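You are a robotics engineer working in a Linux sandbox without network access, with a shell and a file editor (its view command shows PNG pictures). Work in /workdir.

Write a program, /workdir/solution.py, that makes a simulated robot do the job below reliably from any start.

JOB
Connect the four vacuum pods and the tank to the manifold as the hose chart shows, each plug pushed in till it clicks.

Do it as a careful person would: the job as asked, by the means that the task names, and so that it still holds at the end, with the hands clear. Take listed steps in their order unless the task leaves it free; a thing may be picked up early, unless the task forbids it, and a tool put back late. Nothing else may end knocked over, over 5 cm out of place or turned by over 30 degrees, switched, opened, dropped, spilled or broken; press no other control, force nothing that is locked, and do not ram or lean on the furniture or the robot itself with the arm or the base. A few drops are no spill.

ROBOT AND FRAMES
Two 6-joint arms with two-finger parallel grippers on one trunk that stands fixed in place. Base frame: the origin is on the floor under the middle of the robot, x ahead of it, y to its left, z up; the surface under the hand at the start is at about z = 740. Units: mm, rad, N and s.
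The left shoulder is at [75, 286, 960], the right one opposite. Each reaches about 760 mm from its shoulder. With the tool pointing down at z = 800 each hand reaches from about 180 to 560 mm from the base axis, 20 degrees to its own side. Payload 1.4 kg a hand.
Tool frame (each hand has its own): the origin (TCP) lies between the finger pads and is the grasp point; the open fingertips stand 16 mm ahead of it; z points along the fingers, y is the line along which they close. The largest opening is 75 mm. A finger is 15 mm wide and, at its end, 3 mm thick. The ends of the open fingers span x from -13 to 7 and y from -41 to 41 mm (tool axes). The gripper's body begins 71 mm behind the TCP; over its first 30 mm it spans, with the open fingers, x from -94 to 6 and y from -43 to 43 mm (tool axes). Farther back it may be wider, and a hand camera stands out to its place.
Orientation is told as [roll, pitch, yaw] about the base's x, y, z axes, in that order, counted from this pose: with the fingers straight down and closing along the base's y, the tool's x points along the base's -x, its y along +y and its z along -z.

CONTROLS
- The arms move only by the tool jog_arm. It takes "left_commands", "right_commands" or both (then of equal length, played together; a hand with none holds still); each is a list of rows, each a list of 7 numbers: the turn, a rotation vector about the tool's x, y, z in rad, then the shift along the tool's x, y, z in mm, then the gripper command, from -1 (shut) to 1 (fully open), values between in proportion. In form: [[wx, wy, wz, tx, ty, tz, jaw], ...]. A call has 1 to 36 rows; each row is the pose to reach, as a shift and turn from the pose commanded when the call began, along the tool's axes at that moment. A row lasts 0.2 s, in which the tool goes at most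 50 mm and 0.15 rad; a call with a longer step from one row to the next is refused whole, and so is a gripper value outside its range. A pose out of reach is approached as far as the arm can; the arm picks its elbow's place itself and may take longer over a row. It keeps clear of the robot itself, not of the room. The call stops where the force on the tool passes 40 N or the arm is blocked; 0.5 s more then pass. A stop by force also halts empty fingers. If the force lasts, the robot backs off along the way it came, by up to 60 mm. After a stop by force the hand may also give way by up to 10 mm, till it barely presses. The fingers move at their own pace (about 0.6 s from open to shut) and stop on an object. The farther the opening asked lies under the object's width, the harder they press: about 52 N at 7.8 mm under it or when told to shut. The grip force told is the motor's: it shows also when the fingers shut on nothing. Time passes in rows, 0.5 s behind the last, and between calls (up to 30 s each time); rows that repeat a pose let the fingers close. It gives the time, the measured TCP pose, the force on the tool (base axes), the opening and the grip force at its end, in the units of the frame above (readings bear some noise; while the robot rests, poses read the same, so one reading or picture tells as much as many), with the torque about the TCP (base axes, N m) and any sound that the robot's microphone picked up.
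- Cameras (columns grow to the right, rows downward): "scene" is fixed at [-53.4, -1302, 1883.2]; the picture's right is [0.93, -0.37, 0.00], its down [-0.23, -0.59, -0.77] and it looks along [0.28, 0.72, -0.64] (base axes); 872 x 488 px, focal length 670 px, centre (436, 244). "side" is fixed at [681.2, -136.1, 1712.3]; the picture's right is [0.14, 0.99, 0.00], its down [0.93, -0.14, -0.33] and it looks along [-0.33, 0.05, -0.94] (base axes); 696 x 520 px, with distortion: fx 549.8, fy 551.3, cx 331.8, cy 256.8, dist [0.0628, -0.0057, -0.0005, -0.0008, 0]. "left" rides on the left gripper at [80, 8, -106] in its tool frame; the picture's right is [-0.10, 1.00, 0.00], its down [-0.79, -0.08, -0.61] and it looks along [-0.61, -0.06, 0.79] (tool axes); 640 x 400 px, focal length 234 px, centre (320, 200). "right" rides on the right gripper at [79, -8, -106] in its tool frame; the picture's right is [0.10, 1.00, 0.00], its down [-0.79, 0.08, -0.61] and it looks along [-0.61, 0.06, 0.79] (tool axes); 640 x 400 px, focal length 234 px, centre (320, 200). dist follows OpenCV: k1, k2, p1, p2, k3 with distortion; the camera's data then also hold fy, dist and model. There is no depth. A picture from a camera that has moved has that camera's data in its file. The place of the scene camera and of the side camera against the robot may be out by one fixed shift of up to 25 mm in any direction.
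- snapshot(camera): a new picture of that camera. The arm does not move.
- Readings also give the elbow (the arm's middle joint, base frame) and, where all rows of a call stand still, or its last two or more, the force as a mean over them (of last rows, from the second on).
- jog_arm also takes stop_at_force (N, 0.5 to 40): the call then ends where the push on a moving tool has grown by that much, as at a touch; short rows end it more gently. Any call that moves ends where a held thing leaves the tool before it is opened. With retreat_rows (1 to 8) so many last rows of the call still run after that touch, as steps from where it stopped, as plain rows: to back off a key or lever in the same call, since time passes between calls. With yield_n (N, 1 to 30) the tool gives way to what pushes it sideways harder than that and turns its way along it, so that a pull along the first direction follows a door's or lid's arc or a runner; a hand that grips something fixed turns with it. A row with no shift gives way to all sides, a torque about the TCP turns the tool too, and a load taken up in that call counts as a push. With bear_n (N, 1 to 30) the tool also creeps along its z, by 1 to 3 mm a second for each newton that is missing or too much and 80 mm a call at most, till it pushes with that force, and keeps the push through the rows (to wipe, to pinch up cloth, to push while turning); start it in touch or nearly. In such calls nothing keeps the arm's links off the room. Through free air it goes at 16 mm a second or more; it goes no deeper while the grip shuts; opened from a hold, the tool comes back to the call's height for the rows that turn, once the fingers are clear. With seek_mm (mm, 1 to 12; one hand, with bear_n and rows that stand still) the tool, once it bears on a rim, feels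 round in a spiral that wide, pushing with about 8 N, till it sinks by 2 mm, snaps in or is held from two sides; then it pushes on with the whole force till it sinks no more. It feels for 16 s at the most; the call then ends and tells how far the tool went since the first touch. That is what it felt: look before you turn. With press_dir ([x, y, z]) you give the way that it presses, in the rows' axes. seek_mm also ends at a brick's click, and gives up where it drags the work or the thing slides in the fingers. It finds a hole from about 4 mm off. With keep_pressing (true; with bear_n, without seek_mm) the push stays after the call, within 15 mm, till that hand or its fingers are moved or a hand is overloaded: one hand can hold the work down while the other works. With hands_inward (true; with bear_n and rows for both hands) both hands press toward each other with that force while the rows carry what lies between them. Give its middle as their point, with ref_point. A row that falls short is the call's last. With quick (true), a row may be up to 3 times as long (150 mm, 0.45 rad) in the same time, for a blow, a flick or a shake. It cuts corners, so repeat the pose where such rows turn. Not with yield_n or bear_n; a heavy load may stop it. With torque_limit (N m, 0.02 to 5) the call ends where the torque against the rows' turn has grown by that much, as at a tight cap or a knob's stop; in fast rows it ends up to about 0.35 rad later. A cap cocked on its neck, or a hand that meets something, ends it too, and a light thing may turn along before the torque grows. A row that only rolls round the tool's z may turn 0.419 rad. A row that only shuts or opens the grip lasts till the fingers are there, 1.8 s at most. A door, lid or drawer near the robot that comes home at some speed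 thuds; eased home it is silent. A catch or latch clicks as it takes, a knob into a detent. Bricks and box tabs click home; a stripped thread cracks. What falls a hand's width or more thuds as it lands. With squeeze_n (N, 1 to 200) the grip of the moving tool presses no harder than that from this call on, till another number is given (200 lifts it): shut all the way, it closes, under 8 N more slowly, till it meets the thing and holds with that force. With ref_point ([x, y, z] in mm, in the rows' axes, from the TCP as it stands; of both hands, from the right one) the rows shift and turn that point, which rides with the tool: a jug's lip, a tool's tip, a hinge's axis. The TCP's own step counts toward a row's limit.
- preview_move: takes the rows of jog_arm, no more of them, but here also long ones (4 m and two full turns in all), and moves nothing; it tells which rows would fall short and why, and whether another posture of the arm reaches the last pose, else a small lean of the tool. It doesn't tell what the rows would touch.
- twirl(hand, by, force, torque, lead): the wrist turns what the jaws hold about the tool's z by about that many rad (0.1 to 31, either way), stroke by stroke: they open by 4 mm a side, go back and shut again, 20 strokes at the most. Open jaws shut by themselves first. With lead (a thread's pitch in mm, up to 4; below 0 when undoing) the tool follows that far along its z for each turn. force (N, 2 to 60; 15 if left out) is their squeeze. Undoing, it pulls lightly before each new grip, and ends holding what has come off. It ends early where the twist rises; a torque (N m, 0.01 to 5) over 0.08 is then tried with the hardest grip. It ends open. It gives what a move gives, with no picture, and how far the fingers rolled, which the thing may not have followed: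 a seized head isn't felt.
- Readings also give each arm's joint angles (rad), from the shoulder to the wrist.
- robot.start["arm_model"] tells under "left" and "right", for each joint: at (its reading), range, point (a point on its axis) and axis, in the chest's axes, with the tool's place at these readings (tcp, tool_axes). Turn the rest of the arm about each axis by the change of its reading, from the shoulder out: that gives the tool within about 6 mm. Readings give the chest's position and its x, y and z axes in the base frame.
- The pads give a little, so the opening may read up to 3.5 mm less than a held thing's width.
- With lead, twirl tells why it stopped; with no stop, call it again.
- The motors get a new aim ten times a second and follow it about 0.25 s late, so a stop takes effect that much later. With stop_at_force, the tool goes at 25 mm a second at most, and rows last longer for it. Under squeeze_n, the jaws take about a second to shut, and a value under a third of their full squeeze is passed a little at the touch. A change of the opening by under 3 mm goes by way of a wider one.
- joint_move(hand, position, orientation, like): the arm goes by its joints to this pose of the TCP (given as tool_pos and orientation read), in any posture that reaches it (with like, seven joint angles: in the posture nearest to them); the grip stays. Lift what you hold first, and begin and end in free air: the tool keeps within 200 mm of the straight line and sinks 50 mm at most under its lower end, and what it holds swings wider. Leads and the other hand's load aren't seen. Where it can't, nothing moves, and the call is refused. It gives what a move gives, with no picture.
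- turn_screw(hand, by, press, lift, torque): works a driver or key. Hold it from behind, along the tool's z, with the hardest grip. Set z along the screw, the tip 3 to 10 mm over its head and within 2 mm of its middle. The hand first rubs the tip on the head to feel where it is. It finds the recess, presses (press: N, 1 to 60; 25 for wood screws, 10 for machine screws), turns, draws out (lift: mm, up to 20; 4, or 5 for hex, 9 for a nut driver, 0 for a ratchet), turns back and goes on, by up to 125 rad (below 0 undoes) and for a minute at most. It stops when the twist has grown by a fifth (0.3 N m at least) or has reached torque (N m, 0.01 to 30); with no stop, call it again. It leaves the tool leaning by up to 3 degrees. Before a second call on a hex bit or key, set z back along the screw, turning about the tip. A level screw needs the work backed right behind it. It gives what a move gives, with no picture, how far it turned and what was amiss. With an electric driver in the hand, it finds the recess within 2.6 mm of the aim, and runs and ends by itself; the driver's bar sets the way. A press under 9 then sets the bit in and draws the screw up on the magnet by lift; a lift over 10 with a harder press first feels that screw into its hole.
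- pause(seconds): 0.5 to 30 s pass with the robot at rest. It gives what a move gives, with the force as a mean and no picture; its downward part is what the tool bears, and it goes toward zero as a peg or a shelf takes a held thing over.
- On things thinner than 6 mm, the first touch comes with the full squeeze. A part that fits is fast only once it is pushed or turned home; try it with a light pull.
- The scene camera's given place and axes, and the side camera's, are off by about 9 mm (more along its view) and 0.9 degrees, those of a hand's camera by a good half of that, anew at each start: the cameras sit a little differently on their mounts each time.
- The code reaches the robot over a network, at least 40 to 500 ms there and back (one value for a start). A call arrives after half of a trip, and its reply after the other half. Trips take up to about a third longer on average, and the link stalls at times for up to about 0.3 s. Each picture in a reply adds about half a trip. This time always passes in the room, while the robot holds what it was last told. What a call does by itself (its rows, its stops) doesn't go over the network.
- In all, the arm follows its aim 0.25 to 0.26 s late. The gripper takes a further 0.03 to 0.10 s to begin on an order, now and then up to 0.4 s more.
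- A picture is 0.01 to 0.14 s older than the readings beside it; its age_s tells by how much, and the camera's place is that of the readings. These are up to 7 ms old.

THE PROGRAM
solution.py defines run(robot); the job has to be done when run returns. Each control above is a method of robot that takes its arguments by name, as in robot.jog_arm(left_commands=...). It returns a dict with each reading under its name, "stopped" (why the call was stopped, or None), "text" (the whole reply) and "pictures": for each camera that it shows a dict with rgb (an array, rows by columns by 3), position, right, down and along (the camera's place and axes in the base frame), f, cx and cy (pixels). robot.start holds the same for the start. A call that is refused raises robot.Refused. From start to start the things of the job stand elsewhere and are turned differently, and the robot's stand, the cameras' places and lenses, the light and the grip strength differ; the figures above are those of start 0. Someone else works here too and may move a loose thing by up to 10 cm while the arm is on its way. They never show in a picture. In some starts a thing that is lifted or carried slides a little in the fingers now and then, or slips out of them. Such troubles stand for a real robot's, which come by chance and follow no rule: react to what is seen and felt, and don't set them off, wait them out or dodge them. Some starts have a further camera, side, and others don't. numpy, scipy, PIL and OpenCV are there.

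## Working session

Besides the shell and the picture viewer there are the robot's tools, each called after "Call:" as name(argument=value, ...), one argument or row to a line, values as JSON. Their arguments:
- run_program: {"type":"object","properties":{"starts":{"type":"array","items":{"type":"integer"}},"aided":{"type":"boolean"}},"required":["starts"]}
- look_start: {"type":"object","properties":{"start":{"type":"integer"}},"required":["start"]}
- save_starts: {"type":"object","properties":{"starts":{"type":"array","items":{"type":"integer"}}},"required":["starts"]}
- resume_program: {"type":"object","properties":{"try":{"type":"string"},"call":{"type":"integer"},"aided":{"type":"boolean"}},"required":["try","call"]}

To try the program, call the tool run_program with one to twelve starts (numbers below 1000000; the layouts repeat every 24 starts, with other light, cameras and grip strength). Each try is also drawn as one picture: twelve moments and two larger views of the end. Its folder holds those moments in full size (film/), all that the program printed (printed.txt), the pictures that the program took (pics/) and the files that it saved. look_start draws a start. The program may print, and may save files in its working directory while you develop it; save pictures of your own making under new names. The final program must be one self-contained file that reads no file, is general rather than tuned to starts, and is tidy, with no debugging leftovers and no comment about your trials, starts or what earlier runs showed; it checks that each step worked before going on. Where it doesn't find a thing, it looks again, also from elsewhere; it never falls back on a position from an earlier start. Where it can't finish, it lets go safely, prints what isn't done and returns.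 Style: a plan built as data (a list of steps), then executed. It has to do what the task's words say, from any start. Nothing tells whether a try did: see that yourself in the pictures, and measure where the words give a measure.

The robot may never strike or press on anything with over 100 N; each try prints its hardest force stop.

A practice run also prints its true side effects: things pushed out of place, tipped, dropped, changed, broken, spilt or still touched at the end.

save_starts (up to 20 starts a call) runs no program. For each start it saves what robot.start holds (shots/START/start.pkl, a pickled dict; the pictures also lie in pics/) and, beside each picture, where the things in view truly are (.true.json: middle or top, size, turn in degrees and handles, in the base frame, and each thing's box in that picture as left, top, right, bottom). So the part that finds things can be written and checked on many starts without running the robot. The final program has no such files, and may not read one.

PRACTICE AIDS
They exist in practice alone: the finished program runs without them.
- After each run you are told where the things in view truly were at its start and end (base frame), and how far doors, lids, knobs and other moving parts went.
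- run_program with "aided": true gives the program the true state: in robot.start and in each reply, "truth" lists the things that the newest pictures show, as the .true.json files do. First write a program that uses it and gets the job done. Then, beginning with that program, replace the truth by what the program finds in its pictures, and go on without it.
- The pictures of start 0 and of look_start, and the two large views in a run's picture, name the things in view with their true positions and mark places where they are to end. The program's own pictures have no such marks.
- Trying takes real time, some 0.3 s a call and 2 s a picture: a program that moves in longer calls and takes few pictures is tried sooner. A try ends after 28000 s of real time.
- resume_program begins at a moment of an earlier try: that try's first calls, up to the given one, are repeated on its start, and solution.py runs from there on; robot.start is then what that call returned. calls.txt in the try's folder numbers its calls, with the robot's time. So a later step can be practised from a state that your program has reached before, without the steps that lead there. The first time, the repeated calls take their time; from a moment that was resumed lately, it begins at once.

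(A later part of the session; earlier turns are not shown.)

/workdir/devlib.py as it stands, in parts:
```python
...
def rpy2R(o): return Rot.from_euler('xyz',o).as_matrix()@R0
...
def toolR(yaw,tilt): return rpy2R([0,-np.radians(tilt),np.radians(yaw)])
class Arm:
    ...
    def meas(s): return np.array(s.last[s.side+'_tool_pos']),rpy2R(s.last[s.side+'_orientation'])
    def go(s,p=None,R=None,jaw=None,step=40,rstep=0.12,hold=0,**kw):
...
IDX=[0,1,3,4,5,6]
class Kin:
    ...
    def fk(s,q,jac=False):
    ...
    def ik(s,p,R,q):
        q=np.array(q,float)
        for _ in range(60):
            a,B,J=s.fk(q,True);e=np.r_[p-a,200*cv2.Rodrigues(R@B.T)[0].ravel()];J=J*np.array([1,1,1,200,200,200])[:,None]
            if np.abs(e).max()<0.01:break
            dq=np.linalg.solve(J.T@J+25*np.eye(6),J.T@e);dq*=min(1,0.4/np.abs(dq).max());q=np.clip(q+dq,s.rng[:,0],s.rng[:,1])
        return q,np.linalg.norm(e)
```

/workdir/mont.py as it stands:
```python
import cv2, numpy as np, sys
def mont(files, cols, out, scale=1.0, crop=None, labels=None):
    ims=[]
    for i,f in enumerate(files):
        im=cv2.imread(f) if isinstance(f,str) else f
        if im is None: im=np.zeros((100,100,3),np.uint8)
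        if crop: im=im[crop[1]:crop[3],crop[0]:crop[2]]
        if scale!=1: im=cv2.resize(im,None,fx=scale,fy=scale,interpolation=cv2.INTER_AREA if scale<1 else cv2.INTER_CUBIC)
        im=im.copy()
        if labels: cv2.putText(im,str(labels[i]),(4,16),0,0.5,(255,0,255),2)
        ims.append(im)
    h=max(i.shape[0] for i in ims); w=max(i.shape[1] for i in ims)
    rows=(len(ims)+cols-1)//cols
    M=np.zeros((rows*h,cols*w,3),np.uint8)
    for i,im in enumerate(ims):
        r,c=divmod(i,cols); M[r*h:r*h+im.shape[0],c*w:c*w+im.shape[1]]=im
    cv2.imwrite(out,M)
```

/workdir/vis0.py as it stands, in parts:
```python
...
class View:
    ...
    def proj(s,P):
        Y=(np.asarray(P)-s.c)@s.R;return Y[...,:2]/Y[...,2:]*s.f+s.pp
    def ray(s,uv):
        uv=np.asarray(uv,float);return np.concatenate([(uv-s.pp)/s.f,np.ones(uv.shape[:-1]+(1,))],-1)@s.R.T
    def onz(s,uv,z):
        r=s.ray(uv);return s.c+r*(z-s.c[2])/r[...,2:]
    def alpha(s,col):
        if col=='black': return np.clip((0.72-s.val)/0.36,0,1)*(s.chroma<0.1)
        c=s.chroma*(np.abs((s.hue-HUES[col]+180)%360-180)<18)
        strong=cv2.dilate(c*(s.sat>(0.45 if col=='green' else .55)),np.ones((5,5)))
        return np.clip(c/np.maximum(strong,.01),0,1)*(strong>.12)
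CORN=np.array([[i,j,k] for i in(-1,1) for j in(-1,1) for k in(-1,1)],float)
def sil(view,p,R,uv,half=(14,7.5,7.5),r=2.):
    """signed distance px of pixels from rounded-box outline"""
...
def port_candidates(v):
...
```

View /workdir/v/a.png

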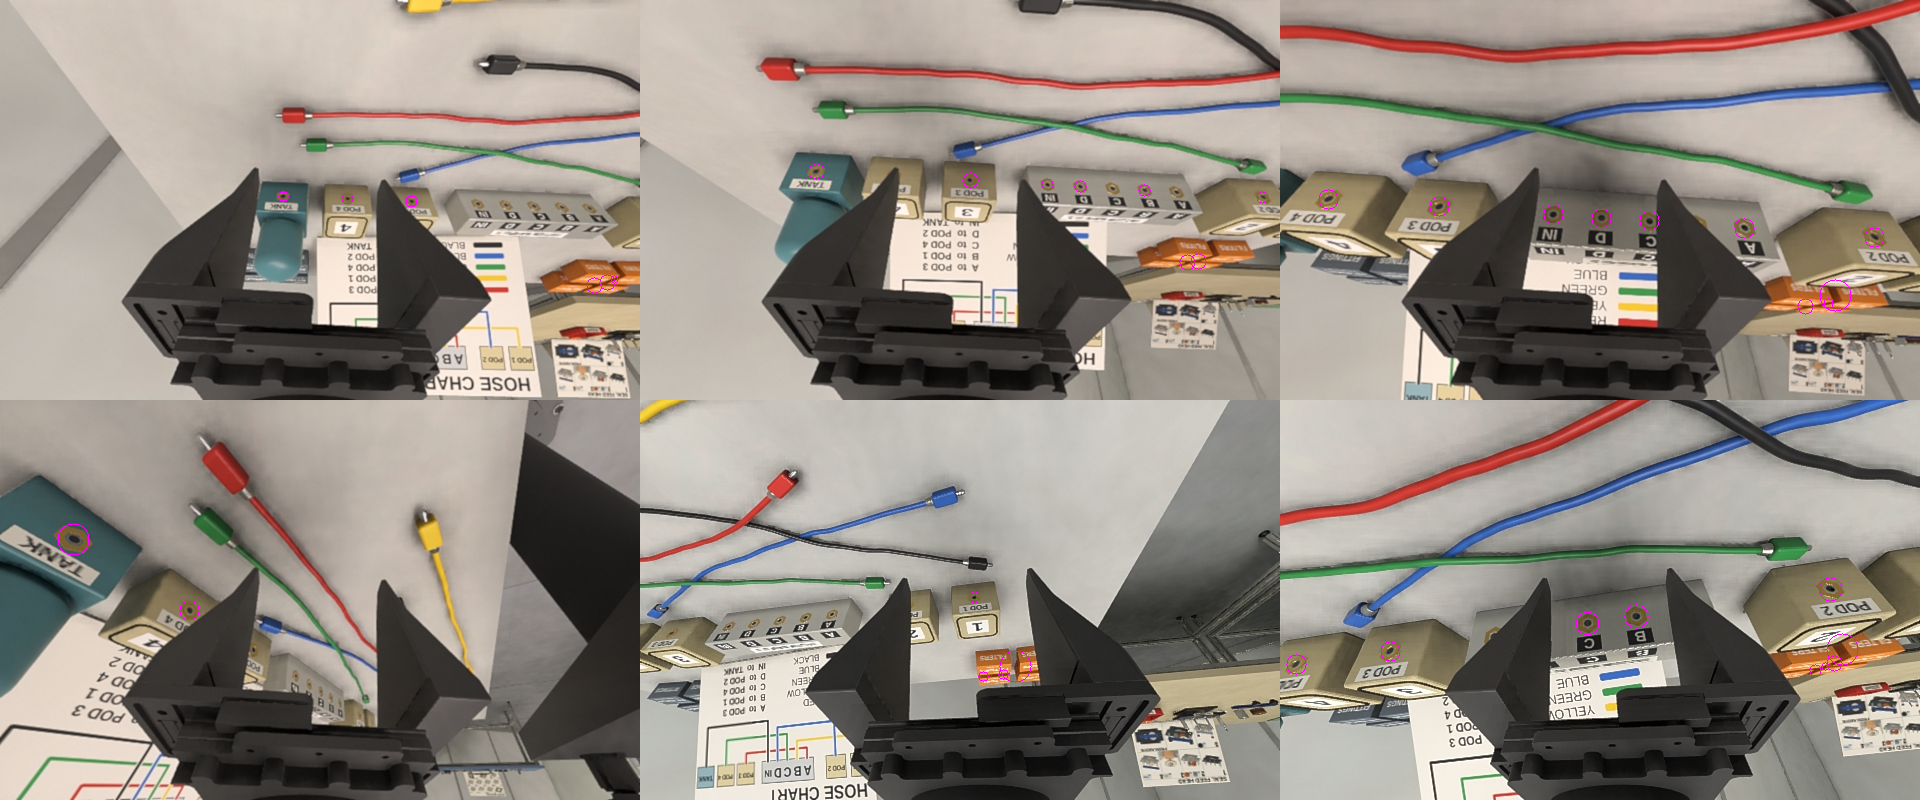

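```bash
cd /workdir; cat >> vis0.py <<'E'
def plugR(yaw,pitch,roll): return Rot.from_euler('xyz',[roll,pitch,yaw]).as_matrix()
def plug_cands(v,col,z=747.5):
    a=v.alpha(col);m=(a>.5).astype(np.uint8)
    dt=cv2.distanceTransform(m,cv2.DIST_L2,5)
    ys,xs=np.nonzero((dt==cv2.dilate(dt,np.ones((7,7))))&(dt>2.5));out=[]
    for i in np.argsort(-dt[ys,xs]):
        uv=np.array([xs[i],ys[i]]);r=v.ray(uv)
        if r[2]>-.2: continue
        P=v.onz(uv,z);w=dt[ys[i],xs[i]]*((P-v.c)@v.R[:,2])/v.f
        if 5.3<w<16 and all(np.linalg.norm(P-q)>22 for q in out): out.append(P)
    return a,out
def fit_plug(v,a,P,half=(14,7.5,7.5)):
    B=v.proj(P+CORN*[22,22,10]);lo=np.clip(B.min(0),0,[639,399]).astype(int);hi=np.clip(B.max(0),0,[639,399]).astype(int)
    st=max(1,int(np.sqrt(np.prod(hi-lo+1)/1500)))
    uv=np.mgrid[lo[0]:hi[0]+1:st,lo[1]:hi[1]+1:st].reshape(2,-1).T;m=a[uv[:,1],uv[:,0]]
    def res(x,sg):
        d=sil(v,x[:3],plugR(*x[3:6]),uv,half);mod=1/(1+np.exp(np.clip(d/sg,-30,30)))
        return np.r_[(mod-m)*np.clip((5-d)/3,0,1),(x[2]-747.5)/20,x[4]/.15,np.sin(2*x[5])/1.5]
    x=min(([*P,y,0,0] for y in np.arange(0,3.1,.26)),key=lambda x:np.sum(res(np.array(x),1)**2))
    for sg in(1,.45):
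        r=least_squares(res,x,args=(sg,),x_scale=[1,1,1,.05,.05,.1],max_nfev=15,diff_step=None,ftol=1e-3);x=r.x
    d=sil(v,x[:3],plugR(*x[3:6]),uv,half)
    return x,(m[d<-.5].mean(),m[(d>1)&(d<3.5)].mean())
E
cat > t2.py <<'E'
from vis0 import *;from mont import *;import pickle,json,glob,sys,time
np.set_printoptions(suppress=True,linewidth=200,precision=2)
def truth(s):
    T={}
    for f in glob.glob(f'shots/{s}/pics/*.true.json'):
        for t in json.load(open(f))['things']:
            if 'plug' in t['name']: T[(t['name'].split()[0],*t['centre'])]=1
    return list(T)
if __name__=='__main__':
  for s in (0,6):
    st,log=pickle.load(open(f'runs/005_start{s}/log.pkl','rb'));T=truth(s);obs=[];t0=time.time()
    for i,l in enumerate(log):
        v=View(l['pic']);o=[]
        for col in('red','yellow','green','blue','black'):
            a,C=plug_cands(v,col)
            for P in C:
                dd=[np.linalg.norm(v.proj(np.array(t[1:]))-v.proj(P)) if t[0]==col else 1e9 for t in T];k=int(np.argmin(dd))
                if dd[k]>35: continue
                x,q=fit_plug(v,a,P)
                if q[0]>.9 and q[1]<.12: o.append((k,v.proj(x[:3]),np.linalg.norm(x[:3]-v.c),x,q))
        obs.append((o,port_candidates(v)))
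    print(time.time()-t0,[len(o[0]) for o in obs],[len(o[1]) for o in obs])
    pickle.dump((T,obs),open(f'obs{s}.pkl','wb'))
E
python3 t2.py
```

```text
145.57408666610718 [4, 2, 1, 0, 0, 0, 1, 1, 0, 1, 0, 0, 2, 0, 4, 1, 2, 0, 1, 1, 0, 1, 1, 0, 1, 0, 3, 1] [2, 6, 8, 13, 10, 8, 4, 3, 2, 2, 5, 4, 5, 11, 0, 4, 7, 10, 9, 4, 5, 2, 10, 1, 2, 5, 3, 10]
139.53886818885803 [2, 1, 2, 0, 0, 0, 0, 1, 1, 1, 0, 1, 1, 1, 4, 1, 2, 0, 0, 0, 1, 1, 0, 2, 2, 0, 3, 2] [3, 4, 5, 10, 9, 8, 4, 2, 2, 1, 3, 4, 6, 9, 1, 7, 10, 15, 12, 9, 8, 11, 10, 11, 4, 5, 9, 13]
```

```bash
cd /workdir; python3 - <<'E'
s=open('vis0.py').read()
s=s[:s.index('def fit_plug')]+'''
def sample(img,uv):
    sh=uv.shape[:-1];u=uv.reshape(-1,uv.shape[-2],2).astype(np.float32)
    return cv2.remap(img,u,None,cv2.INTER_LINEAR,borderMode=cv2.BORDER_CONSTANT,borderValue=np.nan).reshape(sh+img.shape[2:])
def outline(c,p,R,half,r,step=1.5):
    Q=p+(CORN*(np.array(half)-r))@R.T;d=(p-c)/np.linalg.norm(p-c)
    e1=np.cross(d,[.3,.5,.8]);E=np.array([e1,np.cross(d,e1),d]).T;q=(Q-c)@E
    H=Q[cv2.convexHull((q[:,:2]/q[:,2:]*1000).astype(np.float32),returnPoints=False).ravel()]
    P=[];N=[]
    for a,b in zip(H,np.roll(H,-1,0)):
        n=np.cross(a-c,b-c);L=np.linalg.norm(n)/np.linalg.norm(a-c);n/=np.linalg.norm(n)+1e-9;n*=np.sign(n@(a-p))
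        k=int(L/step)+1;P.append(a+(b-a)*((np.arange(k)+.5)/k)[:,None]+r*n);N.append(np.tile(n,(k,1)))
    return np.vstack(P),np.vstack(N)
def edges(v,a,P,N,S):
    s=np.linspace(-S,S,25);A=sample(a,v.proj(P[:,None]+N[:,None]*s[:,None]))
    cr=(A[:,:-1]>=.5)&(A[:,1:]<.5);k=np.argmin(np.where(cr,np.abs(s[:-1]+s[1:]),1e9),1);i=np.arange(len(P))
    ok=cr[i,k];off=s[k]+(s[1]-s[0])*(A[i,k]-.5)/np.where(ok,A[i,k]-A[i,k+1],1)
    return np.where(ok,off,0),ok
def fit_plug(v,a,P,half=(14,7.5,7.5),r=2,zs=8):
    best=None
    for yaw in np.arange(0,3.1,.26):
        Q,N=outline(v.c,P,plugR(yaw,0,0),half,r)
        sc=np.nanmean(sample(a,v.proj(Q-2*N))-sample(a,v.proj(Q+2*N)))
        if best is None or sc>best[0]: best=sc,yaw
    x=np.array([*P,best[1],0,0])
    for S in(7,6,4,3,2.5,2,2,2):
        R=plugR(*x[3:]);Q,N=outline(v.c,x[:3],R,half,r);off,ok=edges(v,a,Q,N,S)
        ax=np.array([[0,0,1],plugR(x[3],0,0)[:,1],R[:,0]]);J=np.hstack([N,np.cross(Q-x[:3],N)@ax.T])
        w=ok/(1+(off/(S/5))**2)/(S/2)**2;pr=np.array([1/30,1/30,1/zs,1,1/.1,1/.3])**2
        x=x+np.linalg.solve(J.T@(J*w[:,None])+np.diag(pr),J.T@(w*off)+pr*np.array([0,0,747.5-x[2],0,-x[4],-np.sin(4*x[5])/4]))
    return x,(np.mean(ok&(np.abs(off)<.8)),np.sqrt(np.mean(off[ok]**2)) if ok.any() else 9)
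'''
open('vis0.py','w').write(s)
s=open('t2.py').read().replace("q[0]>.9 and q[1]<.12","q[0]>.6");open('t2.py','w').write(s)
E
python3 t2.py 2>&1 | grep -v -i warn; cat > ba.py <<'E'
from vis0 import *;from devlib import *;import pickle
np.set_printoptions(suppress=True,linewidth=200,precision=2)
def mount(side):
    sg=1 if side=='left' else -1
    al=np.array([-.6095,-.061*sg,.7905]);ri=np.array([-.0996*sg,.995,0]);return np.array([79.6,8*sg,-106.3]),Rot.from_matrix(np.array([ri,np.cross(al,ri),al]).T).as_matrix()
if __name__=='__main__':
  for s in(0,6):
    st,log=pickle.load(open(f'runs/005_start{s}/log.pkl','rb'));T,obs=pickle.load(open(f'obs{s}.pkl','rb'));X=np.array([t[1:] for t in T])
    for side in('right','left'):
        K=Kin(st,side);ii=[i for i,l in enumerate(log) if l['side']==side]
        Q={i:np.array(log[i]['read'][side+'_joint angles'])[IDX] for i in ii};V={i:View(log[i]['pic']) for i in ii}
        M=[(rpy2R(log[i]['read'][side+'_orientation']),np.array(log[i]['read'][side+'_tool_pos'])) for i in ii]
        mc=np.array([R.T@(V[i].c-p) for i,(R,p) in zip(ii,M)]);mR=Rot.from_matrix([R.T@V[i].R for i,(R,p) in zip(ii,M)]).mean().as_matrix()
        print(side,mc.mean(0),mc.std(0),mR.T.round(4).tolist());mc=mc.mean(0)
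        def cam(x,i):
            p,R=K.fk(Q[i]+x[:6]);return p+R@(mc+x[6:9]),R@Rot.from_rotvec(x[9:12]).as_matrix()@mR
        def res(x):
            o=[]
            for i in ii:
                c,R=cam(x,i)
                for k,uv,D,_,_ in obs[i][0]:
                    Y=(X[k]-c)@R;o+=list(Y[:2]/Y[2]*234.3*(1+x[12])+[319.5,199.5]-uv)
            return np.r_[o,x[:6]/.03,x[6:9]/4,x[9:12]/.008,x[12]/.01]
        r=least_squares(res,np.zeros(13),loss='soft_l1',x_scale='jac');x=r.x
        print(s,side,'dq deg',np.degrees(x[:6]),'mount',x[6:9],np.degrees(x[9:12]),'f',x[12]*100,'med',np.median(np.abs(r.fun[:-13])),'p90',np.percentile(np.abs(r.fun[:-13]),90))
        print('   dist ratio',np.percentile([D/np.linalg.norm(X[k]-cam(x,i)[0]) for i in ii for k,uv,D,_,_ in obs[i][0]],[10,50,90]))
E
python3 ba.py
```

```text
116.55692720413208 [4, 4, 3, 2, 0, 1, 3, 3, 3, 4, 2, 1, 4, 3, 5, 4, 5, 2, 1, 2, 2, 3, 1, 4, 1, 2, 5, 4] [2, 6, 8, 13, 10, 8, 4, 3, 2, 2, 5, 4, 5, 11, 0, 4, 7, 10, 9, 4, 5, 2, 10, 1, 2, 5, 3, 10]
116.2310471534729 [4, 1, 3, 3, 3, 3, 1, 1, 1, 0, 3, 2, 3, 3, 4, 2, 4, 2, 2, 0, 4, 2, 2, 2, 0, 0, 4, 3] [3, 4, 5, 10, 9, 8, 4, 2, 2, 1, 3, 4, 6, 9, 1, 7, 10, 15, 12, 9, 8, 11, 10, 11, 4, 5, 9, 13]
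right [  79.72   -7.05 -106.23] [0.54 0.27 0.17] [[0.0982, 0.9952, -0.0001], [-0.7874, 0.0777, -0.6115], [-0.6085, 0.0601, 0.7913]]
0 right dq deg [ 0.47  0.91 -0.52  0.6   0.94  2.78] mount [-2.12  0.17 -5.31] [0.52 0.7  0.11] f -0.1179362327421182 med 1.1781649795002096 p90 4.020635424428178
   dist ratio [0.99 1.04 1.07]
left [  79.12    7.65 -107.45] [0.32 0.25 0.16] [[-0.0971, 0.9953, 0.0], [-0.7874, -0.0768, -0.6117], [-0.6088, -0.0594, 0.7911]]
0 left dq deg [-0.6   2.14 -1.87  2.44  0.93 -2.95] mount [ 1.02 -8.54 -4.83] [-0.6   0.01  0.23] f -1.471063018076466 med 1.3618926745118927 p90 4.217907915237357
   dist ratio [0.99 1.03 1.1 ]
right [  78.11   -7.88 -103.84] [0.24 0.43 0.15] [[0.0974, 0.9952, -0.001], [-0.7867, 0.0764, -0.6125], [-0.6095, 0.0604, 0.7904]]
6 right dq deg [-0.58  0.5  -0.81  1.01 -1.35 -3.03] mount [  9.99  -3.04 -12.25] [-0.3   0.07 -0.04] f -0.22168624731251024 med 0.811006594195014 p90 2.614766669658393
   dist ratio [0.95 0.98 1.05]
left [  79.09    7.85 -107.27] [0.45 0.17 0.25] [[-0.0983, 0.9952, -0.0011], [-0.7867, -0.0784, -0.6123], [-0.6094, -0.0593, 0.7906]]
6 left dq deg [ 0.3   0.29  0.12 -0.76  0.48 -2.6 ] mount [ 6.9   1.95 -8.45] [ 0.19 -0.23  0.06] f 0.18648359605587156 med 0.5819791151110607 p90 1.266987380241241
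   dist ratio [0.99 1.01 1.06]
```

```bash
cd /workdir; cat > t3.py <<'E'
from vis0 import *;import pickle,time,cProfile,pstats
st,log=pickle.load(open('runs/005_start0/log.pkl','rb'))
def f():
    v=View(log[2]['pic']);port_candidates(v)
    for col in('red','yellow','green','blue','black'):
        a,C=plug_cands(v,col);print(col,len(C))
        for P in C[:3]: fit_plug(v,a,P)
cProfile.run('f()','/tmp/p');pstats.Stats('/tmp/p').sort_stats('tottime').print_stats(6)
E
python3 t3.py 2>&1 | grep -v "^$" | cut -c1-150; uptime
```

```text
red 1
yellow 0
green 2
blue 2
black 14
Mon Dec 21 15:46:55 2026    /tmp/p
         183749 function calls (183741 primitive calls) in 4.283 seconds
   Ordered by: internal time
   List reduced from 242 to 6 due to restriction <6>
   ncalls  tottime  percall  cumtime  percall filename:lineno(function)
      112    3.936    0.035    3.936    0.035 {filter2D}
      398    0.047    0.000    0.047    0.000 {method 'reduce' of 'numpy.ufunc' objects}
      160    0.036    0.000    0.162    0.001 /workdir/vis0.py:61(outline)
        5    0.022    0.004    0.025    0.005 /workdir/vis0.py:17(alpha)
 15:46:56 up 28 min,  0 users,  load average: 0.86, 0.90, 0.54
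```

```bash
cd /workdir; cat > ba2.py <<'E'
from vis0 import *;from devlib import *;import pickle
from mont import *
np.set_printoptions(suppress=True,linewidth=200,precision=2)
def refine_dark(v,x,y,r):
    k=int(r*.6)+1
    for _ in range(4):
        g=np.mgrid[-k:k+1,-k:k+1][::-1].transpose(1,2,0)+[x,y];I=sample(v.n[...,0].copy(),g.astype(float));
        if np.isnan(I).any(): return None
        w=np.clip((I.min()+np.percentile(I,80))/2-I,0,None)*(np.hypot(*np.mgrid[-k:k+1,-k:k+1])<=k);x,y=(g*w[...,None]).sum((0,1))/w.sum()
    return np.array([x,y])
for s in(0,6):
    st,log=pickle.load(open(f'runs/005_start{s}/log.pkl','rb'));T,obs=pickle.load(open(f'obs{s}.pkl','rb'));X=np.array([t[1:] for t in T])
    K={c:Kin(st,c) for c in('right','left')};V=[View(l['pic']) for l in log];Q=[np.array(l['read'][l['side']+'_joint angles'])[IDX] for l in log]
    MR={'right':np.array([[0.098,0.9952,0],[-0.787,0.0775,-0.612],[-0.609,0.06,0.791]]).T,'left':np.array([[-0.098,0.9952,0],[-0.787,-0.0775,-0.612],[-0.609,-0.06,0.791]]).T}
    MR={k:Rot.from_matrix(v).as_matrix() for k,v in MR.items()};MC={'right':np.array([79.5,-7.8,-106.5]),'left':np.array([79.5,7.8,-106.5])}
    n=len(log)
    def cam(x,i):
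        sd=log[i]['side'];y=x[:12] if sd=='right' else x[12:24];p,R=K[sd].fk(Q[i]+y[:6]+x[24+6*i:30+6*i]);return p+R@(MC[sd]+y[6:9]),R@Rot.from_rotvec(y[9:12]).as_matrix()@MR[sd]
    PO=[];P0=np.zeros((0,3))
    def res(x):
        o=[];P=x[24+6*n:].reshape(-1,3)
        for i in range(n):
            c,R=cam(x,i)
            for k,uv,D,_,_ in obs[i][0]:
                Y=(X[k]-c)@R;o+=list((Y[:2]/Y[2]*234.3+[319.5,199.5]-uv)/(.3+100/D))
            for j,k,uv in PO:
                if j==i: Y=(P[k]-c)@R;o+=list((Y[:2]/Y[2]*234.3+[319.5,199.5]-uv)/.3)
        return np.r_[o,x[:24]/np.tile([.03]*6+[5]*3+[.008]*3,2),x[24:24+6*n]/.006]
    x=least_squares(res,np.zeros(24+6*n),loss='soft_l1',x_scale='jac',max_nfev=12).x
    pts=[]
    for i in range(n):
        V[i].c,V[i].R=cam(x,i)
        for a,b,r,sc in obs[i][1]:
            uv=refine_dark(V[i],a,b,r)
            if uv is not None and V[i].ray(uv)[2]<-.25:
                P=V[i].onz(uv,768)
                if 480<P[0]<600 and abs(P[1])<520: pts.append((i,uv,P))
    pts.sort(key=lambda t:t[2][1]);cl=[[pts[0]]]
    for p in pts[1:]:
        if p[2][1]-cl[-1][-1][2][1]>14: cl.append([])
        cl[-1].append(p)
    cl=[c for c in cl if len(c)>=3];PO=[(i,k,uv) for k,c in enumerate(cl) for i,uv,P in c]
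    r=least_squares(res,np.r_[x,np.array([np.median([p[2] for p in c],0) for c in cl]).ravel()],loss='cauchy',x_scale='jac',max_nfev=25);x=r.x
    P=x[24+6*n:].reshape(-1,3);print(s,[len(c) for c in cl],'\n',P.T,np.linalg.norm(np.diff(P,axis=0),axis=1));print(np.degrees(x[:6]),x[6:9],np.degrees(x[12:18]),x[18:21],np.median(np.abs(r.fun[:-24-6*n])))
    E=np.degrees(x[24:24+6*n].reshape(-1,6));print('per-view joint dev rms',E.std(0))
    for i in range(n): V[i].c,V[i].R=cam(x,i)
    pickle.dump((P,[(v.c,v.R) for v in V],E),open(f'ba{s}.pkl','wb'))
E
time python3 ba2.py
```

```text
0 [7, 13, 15, 11, 14, 11, 12, 11, 9, 11] 
 [[ 525.49  525.18  524.49  523.6   525.45  528.05  525.45  526.98  524.92  524.93]
 [-473.02 -373.48 -270.16 -165.6  -119.94  -74.68  -28.06   17.83  144.29  248.38]
 [ 768.    768.    768.    768.    768.    768.    768.    768.    768.    768.  ]] [ 99.55 103.32 104.57  45.7   45.34  46.69  45.92 126.48 104.09]
[-0.08  0.06  0.04  0.06  0.06  0.65] [ 0.53 -0.06  0.24] [-0.04  0.17  0.17  0.37  0.32 -1.91] [ 0.78  0.75 -1.56] 2.109681173650692
per-view joint dev rms [0.29 0.2  0.13 0.16 0.33 0.5 ]
6 [12, 11, 15, 16, 16, 15, 12, 16, 20, 3, 3, 6] 
 [[ 520.26  520.4   521.08  520.8   521.04  520.87  522.54  520.45  522.65  574.67  582.73  518.49]
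 [-421.68 -322.38 -222.41 -119.6   -71.19  -25.87   19.07   64.2   190.29  229.31  275.2   294.57]
 [ 768.    768.    768.    768.    768.    768.    768.    768.    768.    768.    767.43  768.  ]] [ 99.3   99.97 102.81  48.4   45.33  44.96  45.18 126.11  65.03  46.59  67.1 ]
[ 0.1   0.07  0.09  0.17 -0.02 -0.58] [ 1.41 -0.46 -3.43] [ 0.11 -0.04  0.02  0.07  0.07 -0.98] [ 0.42  0.75 -4.68] 2.90570369773125
per-view joint dev rms [0.33 0.12 0.12 0.12 0.19 0.31]
real	1m23.922s
user	1m25.717s
sys	0m2.112s
```

```bash
cd /workdir; cat > ba3.py <<'E'
from vis0 import *;from devlib import *;import pickle
np.set_printoptions(suppress=True,linewidth=200,precision=2)
exec(open('ba2.py').read().split('for s in(0,6)')[0].split('precision=2)')[1])
MR={'right':np.array([[0.098,0.9952,0],[-0.787,0.0775,-0.612],[-0.609,0.06,0.791]]).T,'left':np.array([[-0.098,0.9952,0],[-0.787,-0.0775,-0.612],[-0.609,-0.06,0.791]]).T}
MR={k:Rot.from_matrix(v).as_matrix() for k,v in MR.items()};MC={'right':np.array([79.5,-7.8,-106.5]),'left':np.array([79.5,7.8,-106.5])}
for s in(0,6):
    st,log=pickle.load(open(f'runs/005_start{s}/log.pkl','rb'));T,obs=pickle.load(open(f'obs{s}.pkl','rb'));X=np.array([t[1:] for t in T])
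    K={c:Kin(st,c) for c in('right','left')};V=[View(l['pic']) for l in log];Q=[np.array(l['read'][l['side']+'_joint angles'])[IDX] for l in log];n=len(log)
    def cam(x,i):
        sd=log[i]['side'];o=0 if sd=='right' else 12;y=x[o:o+12];p,R,J=K[sd].fk(Q[i]+y[:6]+x[24+6*i:30+6*i],True);c=p+R@(MC[sd]+y[6:9])
        G=np.zeros((6,len(x)));Jc=np.vstack([J[:3]+np.cross(J[3:].T,c-p).T,J[3:]]);G[:,o:o+6]=Jc;G[:,24+6*i:30+6*i]=Jc;G[:3,o+6:o+9]=R;G[3:,o+9:o+12]=R
        return c,R@Rot.from_rotvec(y[9:12]).as_matrix()@MR[sd],G
    def solve(x,x0,sig,O,its):
        for it in range(its):
            C=[cam(x,i) for i in range(n)];H=np.diag(1/sig**2);g=(x0-x)/sig**2;rs=[]
            for i,k,uv,sg in O:
                c,R,G=C[i];b=24+6*n+3*k;d=x[b:b+3]-c;Y=d@R;A=234.3/Y[2]*np.array([[1,0,-Y[0]/Y[2]],[0,1,-Y[1]/Y[2]]])@R.T
                J=A@(-G[:3]+np.cross(d,G[3:].T).T);J[:,b:b+3]+=A;e=uv-Y[:2]/Y[2]*234.3-[319.5,199.5];rs.append(np.linalg.norm(e))
                w=1/sg**2/(1+(rs[-1]/max(2*sg,20*.6**it))**2);H+=w*J.T@J;g+=w*J.T@e
            x=x+np.linalg.solve(H,g)
        return x,np.array(rs)
    x0=np.r_[np.zeros(24+6*n),X.ravel()];sig=np.r_[np.tile([.03]*6+[5]*3+[.008]*3,2),[.008]*(6*n),[.4]*30]
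    O=[(i,k,uv,.5) for i in range(n) for k,uv,*_ in obs[i][0]];x,rs=solve(x0,x0,sig,O,10)
    ys={0:[-473,-373,-270,-165,-120,-75,-28,18,144,248],6:[-422,-322,-222,-119,-71,-26,19,64,190,294]}[s];P0=np.array([[525 if s==0 else 521,y,768] for y in ys]);m=len(O)
    for i in range(n):
        V[i].c,V[i].R,_=cam(x,i)
        for a,b,r,sc in obs[i][1]:
            uv=refine_dark(V[i],a,b,r)
            if uv is not None and V[i].ray(uv)[2]<-.15:
                d=np.linalg.norm(V[i].proj(P0)-uv,axis=1);k=d.argmin()
                if d[k]<18: O.append((i,10+k,uv,.3))
    x,rs=solve(np.r_[x,P0.ravel()],np.r_[x0,P0.ravel()],np.r_[sig,[30]*30],O,20)
    P=x[-30:].reshape(-1,3);print(s,'\n',P.T,'\n',np.linalg.norm(np.diff(P,axis=0),axis=1));print(np.degrees(x[:6]),x[6:9],np.degrees(x[12:18]),x[18:21],np.percentile(rs[:m],[50,90]),np.percentile(rs[m:],[50,90]))
    E=np.degrees(x[24:24+6*n].reshape(-1,6));print('per-view joint dev rms',E.std(0))
    fr=np.array([K[l['side']].ik(*l['cmd'],q)[0]-q for l,q in zip(log,Q)])
    print('corr with friction err',[np.corrcoef(E[:,j],np.sign(fr[:,j]))[0,1].round(2) for j in range(6)])
    if s==0: print(np.c_[E,np.degrees(fr)][:14])
    pickle.dump((P,[cam(x,i)[:2] for i in range(n)],E),open(f'ba{s}.pkl','wb'))
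E
time python3 ba3.py
```

```text
0 
 [[ 520.13  520.19  520.27  520.01  519.95  519.78  519.84  519.74  519.58  519.68]
 [-471.04 -371.   -270.54 -165.16 -120.04  -74.79  -29.63   15.43  140.57  245.77]
 [ 771.02  770.81  770.95  771.19  771.21  771.42  771.47  771.52  771.81  771.91]] 
 [100.04 100.46 105.38  45.12  45.25  45.16  45.07 125.14 105.2 ]
[-0.15  0.81 -0.8   1.2   0.49  1.99] [-0.75  0.64 -1.04] [-0.17  0.96 -0.78  2.07  1.28 -2.72] [ 1.21 -3.55 -1.62] [0.31 0.95] [0.09 0.17]
per-view joint dev rms [0.2  0.19 0.18 0.19 0.34 0.23]
corr with friction err [np.float64(-0.15), np.float64(-0.28), np.float64(0.39), np.float64(0.48), np.float64(-0.25), np.float64(0.15)]
[[-0.16  0.08  0.02 -0.13 -0.02 -0.19  0.24 -0.    0.44 -0.75  0.1  -0.39]
 [-0.04  0.23  0.26 -0.35 -0.22 -0.02  0.16  0.13 -0.37 -0.28 -0.37 -0.23]
 [-0.02  0.03  0.09  0.08 -0.17 -0.07 -0.03  0.03  0.36 -0.83  0.54  0.3 ]
 [-0.09 -0.14  0.11  0.1   0.06 -0.18 -0.17  0.96 -0.94  0.54  0.46  0.29]
 [ 0.12 -0.19  0.02  0.18  0.37 -0.15  0.1   0.84 -0.68  0.02 -0.18  0.09]
 [-0.08 -0.09  0.1   0.12  0.12 -0.11  0.24 -0.23  0.29 -0.71 -0.32 -0.32]
 [ 0.11  0.08 -0.07 -0.1  -0.27  0.21  0.1   0.14 -0.05  0.49 -0.42 -0.35]
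 [ 0.16 -0.09 -0.14  0.13 -0.36  0.11  0.12  0.12  0.03  0.31  0.42  0.72]
 [ 0.46  0.35 -0.16 -0.23 -0.36  0.5  -0.04 -0.41  0.43  0.15  0.4   0.72]
 [ 0.14  0.23 -0.08 -0.26 -0.08 -0.09 -0.01 -0.17 -0.16  0.59 -0.51 -0.78]
 [-0.15 -0.38 -0.05  0.33  0.39  0.11 -0.15  0.3  -0.36  0.52  0.37 -0.28]
 [-0.23 -0.13 -0.09  0.12  0.04 -0.14 -0.11  0.09 -0.08  0.31  0.24  0.41]
 [-0.05 -0.1  -0.25  0.25  0.64  0.14  0.07  0.07 -0.1   0.41 -0.41 -0.73]
 [-0.18  0.18  0.16 -0.16 -0.1   0.02 -0.11 -0.08  0.05 -0.76 -0.71 -0.46]]
6 
 [[ 519.69  519.61  519.83  519.82  519.9   519.9   519.85  519.76  519.54  519.39]
 [-420.71 -320.62 -220.55 -115.23  -70.11  -24.95   20.19   65.28  190.45  295.12]
 [ 771.19  771.03  770.84  770.86  770.76  770.79  770.77  770.9   770.94  771.07]] 
 [100.09 100.08 105.32  45.11  45.17  45.14  45.09 125.17 104.67]
[-0.4   0.49 -0.99  1.39 -1.2  -2.54] [ 7.37 -2.53 -8.04] [ 0.34 -0.24  0.34 -0.58  0.48 -2.34] [ 5.3   1.6  -6.69] [0.25 1.21] [0.08 0.17]
per-view joint dev rms [0.14 0.11 0.09 0.13 0.15 0.1 ]
corr with friction err [np.float64(-0.03), np.float64(-0.11), np.float64(0.16), np.float64(-0.07), np.float64(-0.2), np.float64(0.35)]
real	0m6.573s
user	0m4.104s
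sys	0m3.170s
```

```bash
cd /workdir; cat > t4.py <<'E'
from vis0 import *;from mont import *;import pickle
st,log=pickle.load(open('runs/005_start0/log.pkl','rb'));P,C,E=pickle.load(open('ba0.pkl','rb'))
def rect(i,k,w=45,S=5):
    v=View(log[i]['pic']);v.c,v.R=C[i]
    dz,dy=np.mgrid[45:-40:-1/S,w:-w:-1/S];G=P[k]+np.stack([0*dy,dy,dz],-1)
    im=cv2.remap(v.rgb[...,::-1].copy(),v.proj(G).astype(np.float32),None,cv2.INTER_CUBIC)
    for t in range(-40,41,10):
        cv2.line(im,(int((w-t)*S),0),(int((w-t)*S),8),(255,0,255),1);cv2.line(im,(0,int((45-t)*S)),(8,int((45-t)*S)),(255,0,255),1);cv2.putText(im,str(t),(10,int((45-t)*S)+4),0,.35,(255,0,255))
    return im
mont([rect(9,0),rect(6,1),rect(4,4),rect(4,7),rect(8,2),rect(19,8),rect(18,6),rect(20,9)],4,'v/a.png')
E
python3 t4.py
```

```text
(no output)
```

View /workdir/v/a.png

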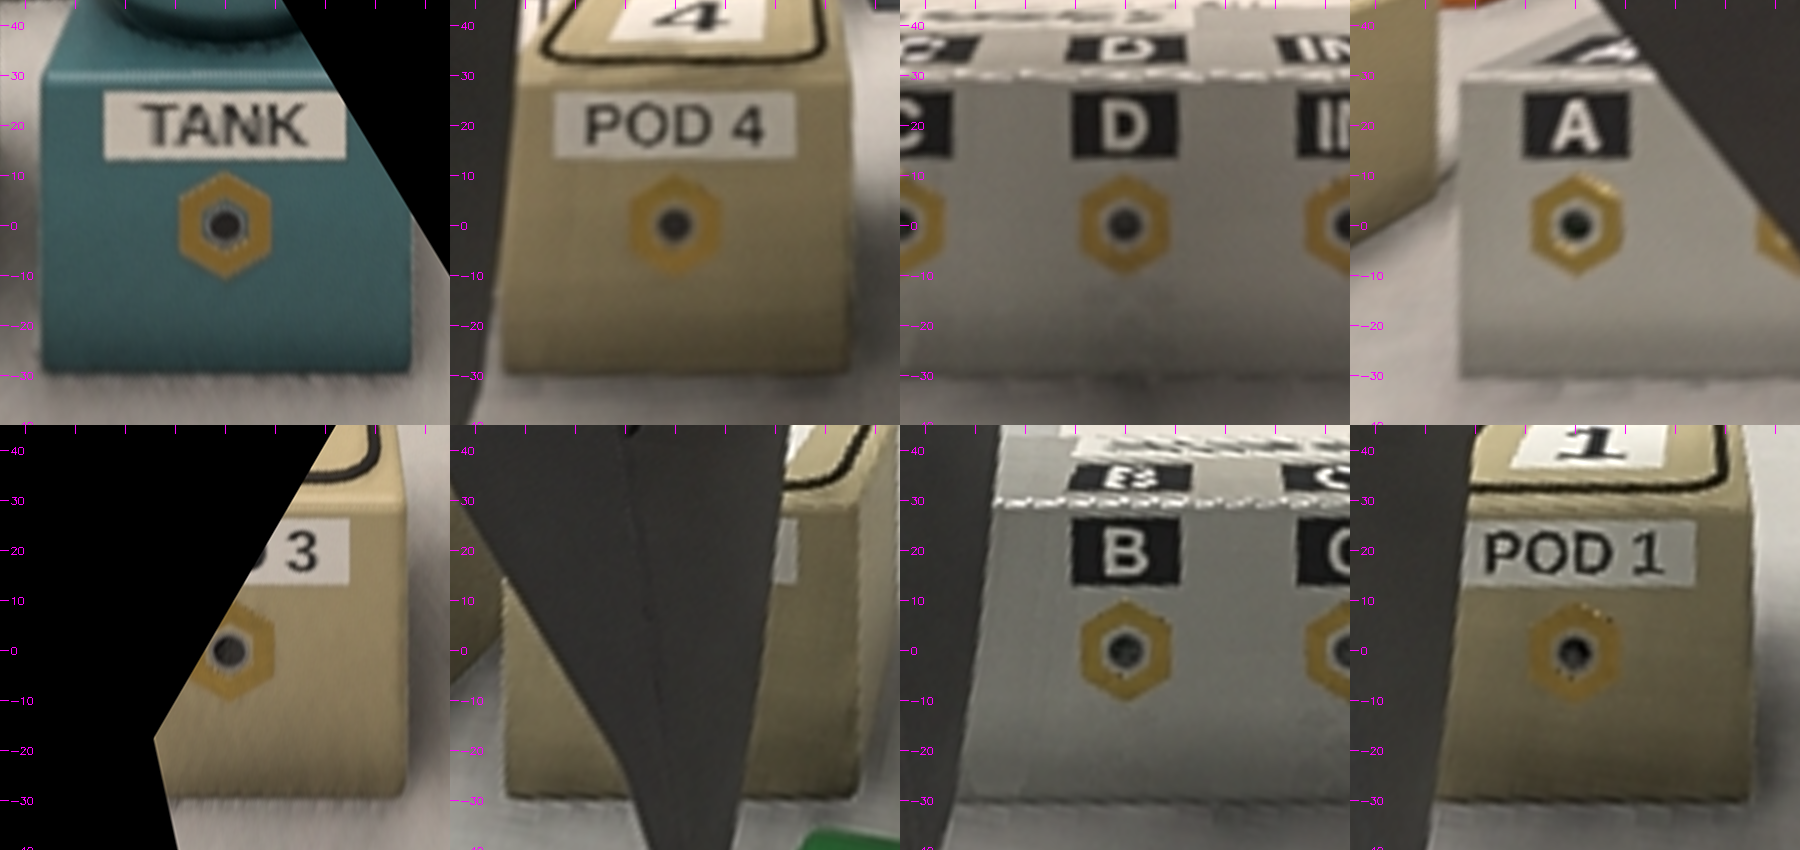

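```bash
cd /workdir; cat >> devlib.py <<'E'
class Cal(Arm):
    def __init__(s,robot,side,dq):
        super().__init__(robot,side);s.K=Kin(robot.start,side);s.dq=np.radians(dq)
    def q(s): return np.array(s.last[s.side+'_joint angles'])[IDX]
    def true(s): return s.K.fk(s.q()+s.dq)
    def to(s,p,R,**kw):
        q,e=s.K.ik(np.array(p,float),R,s.q()+s.dq)
        if e>1: print('IK',e,q)
        return s.go(*s.K.fk(q-s.dq),**kw)
    def sync(s,r=None):
        if r is not None: s.last=r
        s.p,s.R=s.meas()
E
cat > solution.py <<'E'
import sys; sys.path.insert(0,'/workdir')
from devlib import *
np.set_printoptions(suppress=True,linewidth=200,precision=1)
sys.stdout=open('log.txt','w',1)
def run(robot):
    R=Cal(robot,'right',[-0.15,0.81,-0.8,1.2,0.49,1.99]);L=Cal(robot,'left',[-0.17,0.96,-0.78,2.07,1.28,-2.72])
    log=[]
    def shot(a):
        r=robot.snapshot(camera=a.side);log.append(dict(side=a.side,pic=r['pictures'][a.side],L=L.true(),R=R.true()));pickle.dump(log,open('log.pkl','wb'))
    L.to([330,200,950],toolR(0,0))
    L.to([400,30,880],toolR(-90,35),hold=2)
    R.to([380,-130,830],toolR(0,0),jaw=-.6,hold=2);shot(L)
    G=toolR(-87,30);c=np.array([397,-452,747.5])
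    R.to([380,-300,850],toolR(-45,20))
    R.to(c-G[:,2]*9+[0,0,40],G,jaw=0,hold=2);shot(R)
    R.to(c-G[:,2]*9+[0,0,10],G,hold=1);shot(R)
    r=R.to(c-G[:,2]*9-[0,0,15],G,step=2,stop_at_force=4);print(r['text']);print('true',R.true()[0]);shot(R)
    r=robot.jog_arm(right_commands=[[0,0,0,0,0,0,0]]*3);print('after hold',r['right_tool_pos'],r['right_contact_force']);R.sync(r)
    r=R.go(jaw=-1);print(r['text']);shot(R)
    R.go(R.p+[0,0,50],hold=1);shot(R)
    R.to([420,-330,810],toolR(-40,30))
    G=toolR(0,30);R.to(np.array([520-24-15,-270.5,770])-G[:,2]*9,G,hold=2);shot(R)
    L.to([420,-100,830],toolR(-70,25),hold=2);shot(L)
    robot.snapshot(camera='scene')
E
```

```text
(no output)
```

Call:
run_program(
  starts=[0],
)

```text
start 0: the program ran to its end; ended at 27 s after 22 calls; force stops 0; side effects: vh red plug b is still touched; picture: runs/006_start0/film.png
truly, at the start (base frame, mm): red hose middle [384.0, -190.0, 746.0]; red hose plug middle [330.0, 63.0, 748.0], turned -66.0 degrees; red hose plug middle [397.0, -451.0, 747.0], turned 107.0 degrees; yellow hose middle [265.0, -76.0, 744.0]; yellow hose plug middle [246.0, 185.0, 747.0], turned 17.0 degrees; yellow hose plug middle [285.0, -337.0, 747.0], turned 152.0 degrees; green hose middle [449.0, -162.0, 746.0]; green hose plug middle [486.0, 97.0, 747.0], turned 95.0 degrees; green hose plug middle [439.0, -422.0, 747.0], turned 82.0 degrees; blue hose middle [414.0, -31.0, 744.0]; blue hose plug middle [370.0, 227.0, 747.0], turned 100.0 degrees; blue hose plug middle [489.0, -280.0, 747.0], turned 139.0 degrees; black hose middle [387.0, 11.0, 746.0]; black hose plug middle [474.0, 256.0, 747.0], turned 45.0 degrees; black hose plug middle [330.0, -241.0, 747.0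], turned 156.0 degrees; hose chart middle [765.0, -195.0, 873.0], turned -85.0 degrees
truly, at the end (base frame, mm): red hose middle [347.0, -105.0, 750.0]; red hose plug middle [350.0, 144.0, 747.0], turned 16.0 degrees; red hose plug middle [481.0, -274.0, 767.0], turned 143.0 degrees; yellow hose middle [265.0, -76.0, 744.0]; yellow hose plug middle [246.0, 185.0, 747.0], turned 17.0 degrees; yellow hose plug middle [285.0, -337.0, 747.0], turned 152.0 degrees; green hose middle [449.0, -162.0, 746.0]; green hose plug middle [486.0, 97.0, 747.0], turned 95.0 degrees; green hose plug middle [439.0, -422.0, 747.0], turned 82.0 degrees; blue hose middle [414.0, -31.0, 744.0]; blue hose plug middle [370.0, 227.0, 747.0], turned 100.0 degrees; blue hose plug middle [489.0, -280.0, 747.0], turned 139.0 degrees; black hose middle [390.0, 9.0, 746.0]; black hose plug middle [474.0, 257.0, 747.0], turned 65.0 degrees; black hose plug middle [327.0, -244.0, 747.0], turned 69.0 degrees; hose chart middle [765.0, -195.0, 873.0], turned -85.0 degrees
```

```bash
cd /workdir; D=$(ls -d runs/* | tail -1); grep -v "^left_\|chest\|elbow\|joint" $D/log.txt; python3 -c "
from mont import *
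import pickle
log=pickle.load(open('$D/log.pkl','rb'))
mont([l['pic']['rgb'][...,::-1] for l in log],3,'v/a.png',labels=range(20))
"
```

```text
left go [333.6 192.  950.7] meas [331.9 191.4 954.6] err [-1.7 -0.6  3.9] [0.9 0.1 1.4] F [0.5, -0.4, 1.8] gap 75.3 stop None t 1.4 rt 0.9 []
left go [399.3  23.3 886.1] meas [400.2  25.7 885.7] err [ 0.9  2.4 -0.4] [0.6 0.2 0.9] F [-6.8, 3.0, 0.3] gap 75.3 stop None t 5.3 rt 2.2 []
right go [ 380.8 -128.5  831.5] meas [ 379.  -129.1  831.1] err [-1.8 -0.6 -0.4] [-0.   0.3  0.3] F [2.0, 1.0, 1.4] gap 15.3 stop None t 7.4 rt 2.0 []
right go [ 380.4 -298.8  851.3] meas [ 377.3 -298.1  849. ] err [-3.1  0.7 -2.3] [0.3 1.5 0.9] F [6.0, -0.2, -0.8] gap 15.3 stop None t 9.9 rt 1.6 []
right go [ 397.8 -445.9  797.3] meas [ 394.2 -443.   797.8] err [-3.6  2.9  0.5] [0.6 0.5 0.5] F [-5.8, 0.3, 2.0] gap 37.4 stop None t 12.4 rt 1.7 []
right go [ 397.9 -445.9  767.6] meas [ 395.7 -445.9  770.1] err [-2.2  0.   2.5] [0.5 0.3 0.2] F [-0.4, 0.9, 3.0] gap 37.4 stop None t 13.7 rt 1.0 []
right go [ 398.  -446.   742.8] meas [ 395.7 -444.8  760.3] err [-2.3  1.2 17.5] [0.6 0.5 0.5] F [6.6, -1.7, -4.6] gap 37.4 stop stopped in row 6 (right hand): the force on the tool changed by as much as was asked; the commanded pose now lies on the row's line, as far along as the tool got t 15.7 rt 1.2 []
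t: 15.7
right_tool_pos: [395.7, -444.8, 760.3]
right_orientation: [-0.002, -0.513, -1.475]
right_contact_force: [6.6, -1.7, -4.6]
right_wrist_torque: [-0.02, 0.06, -0.01]
right_finger_gap: 37.4
right_grip_force: 0.1
stopped in row 6 (right hand): the force on the tool changed by as much as was asked; the commanded pose now lies on the row's line, as far along as the tool got
true [ 395.2 -446.3  758. ]
after hold [398.5, -445.2, 761.3] [-3.4, 0.4, -1.1]
right go [ 398.5 -445.2  761.3] meas [ 398.  -444.8  761.2] err [-0.5  0.4 -0.1] [-0.1 -0.   0. ] F [4.9, -2.3, 0.1] gap 14.1 stop None t 18.3 rt 1.4 []
t: 18.3
right_tool_pos: [398.0, -444.8, 761.2]
right_orientation: [0.003, -0.519, -1.478]
right_contact_force: [4.9, -2.3, 0.1]
right_mean force: [3.02, -1.32, -0.35]
right_wrist_torque: [0.09, 0.04, 0.02]
right_finger_gap: 14.1
right_grip_force: 51.8
right go [ 398.5 -445.2  811.3] meas [ 399.  -444.8  809. ] err [ 0.5  0.4 -2.3] [-0.2 -0.5 -0.1] F [0.4, -0.9, -3.8] gap 14.1 stop None t 19.8 rt 2.3 []
right go [ 420.6 -328.8  812.4] meas [ 417.1 -332.7  810.8] err [-3.5 -3.9 -1.6] [-0.4  0.6 -1.9] F [3.6, -0.1, -3.2] gap 14.1 stop None t 22.1 rt 4.6 []
right go [ 478.  -269.4  781.5] meas [ 475.1 -272.4  781. ] err [-2.9 -3.  -0.5] [-0.2  0.3 -1.2] F [-5.8, -0.7, 2.9] gap 14.1 stop None t 24.4 rt 4.1 []
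left go [ 418.7 -109.2  837.1] meas [ 421.7 -108.4  837.4] err [3.  0.8 0.3] [-0.1 -0.3  0. ] F [-6.6, 6.1, 0.9] gap 75.3 stop None t 26.5 rt 2.3 []
```

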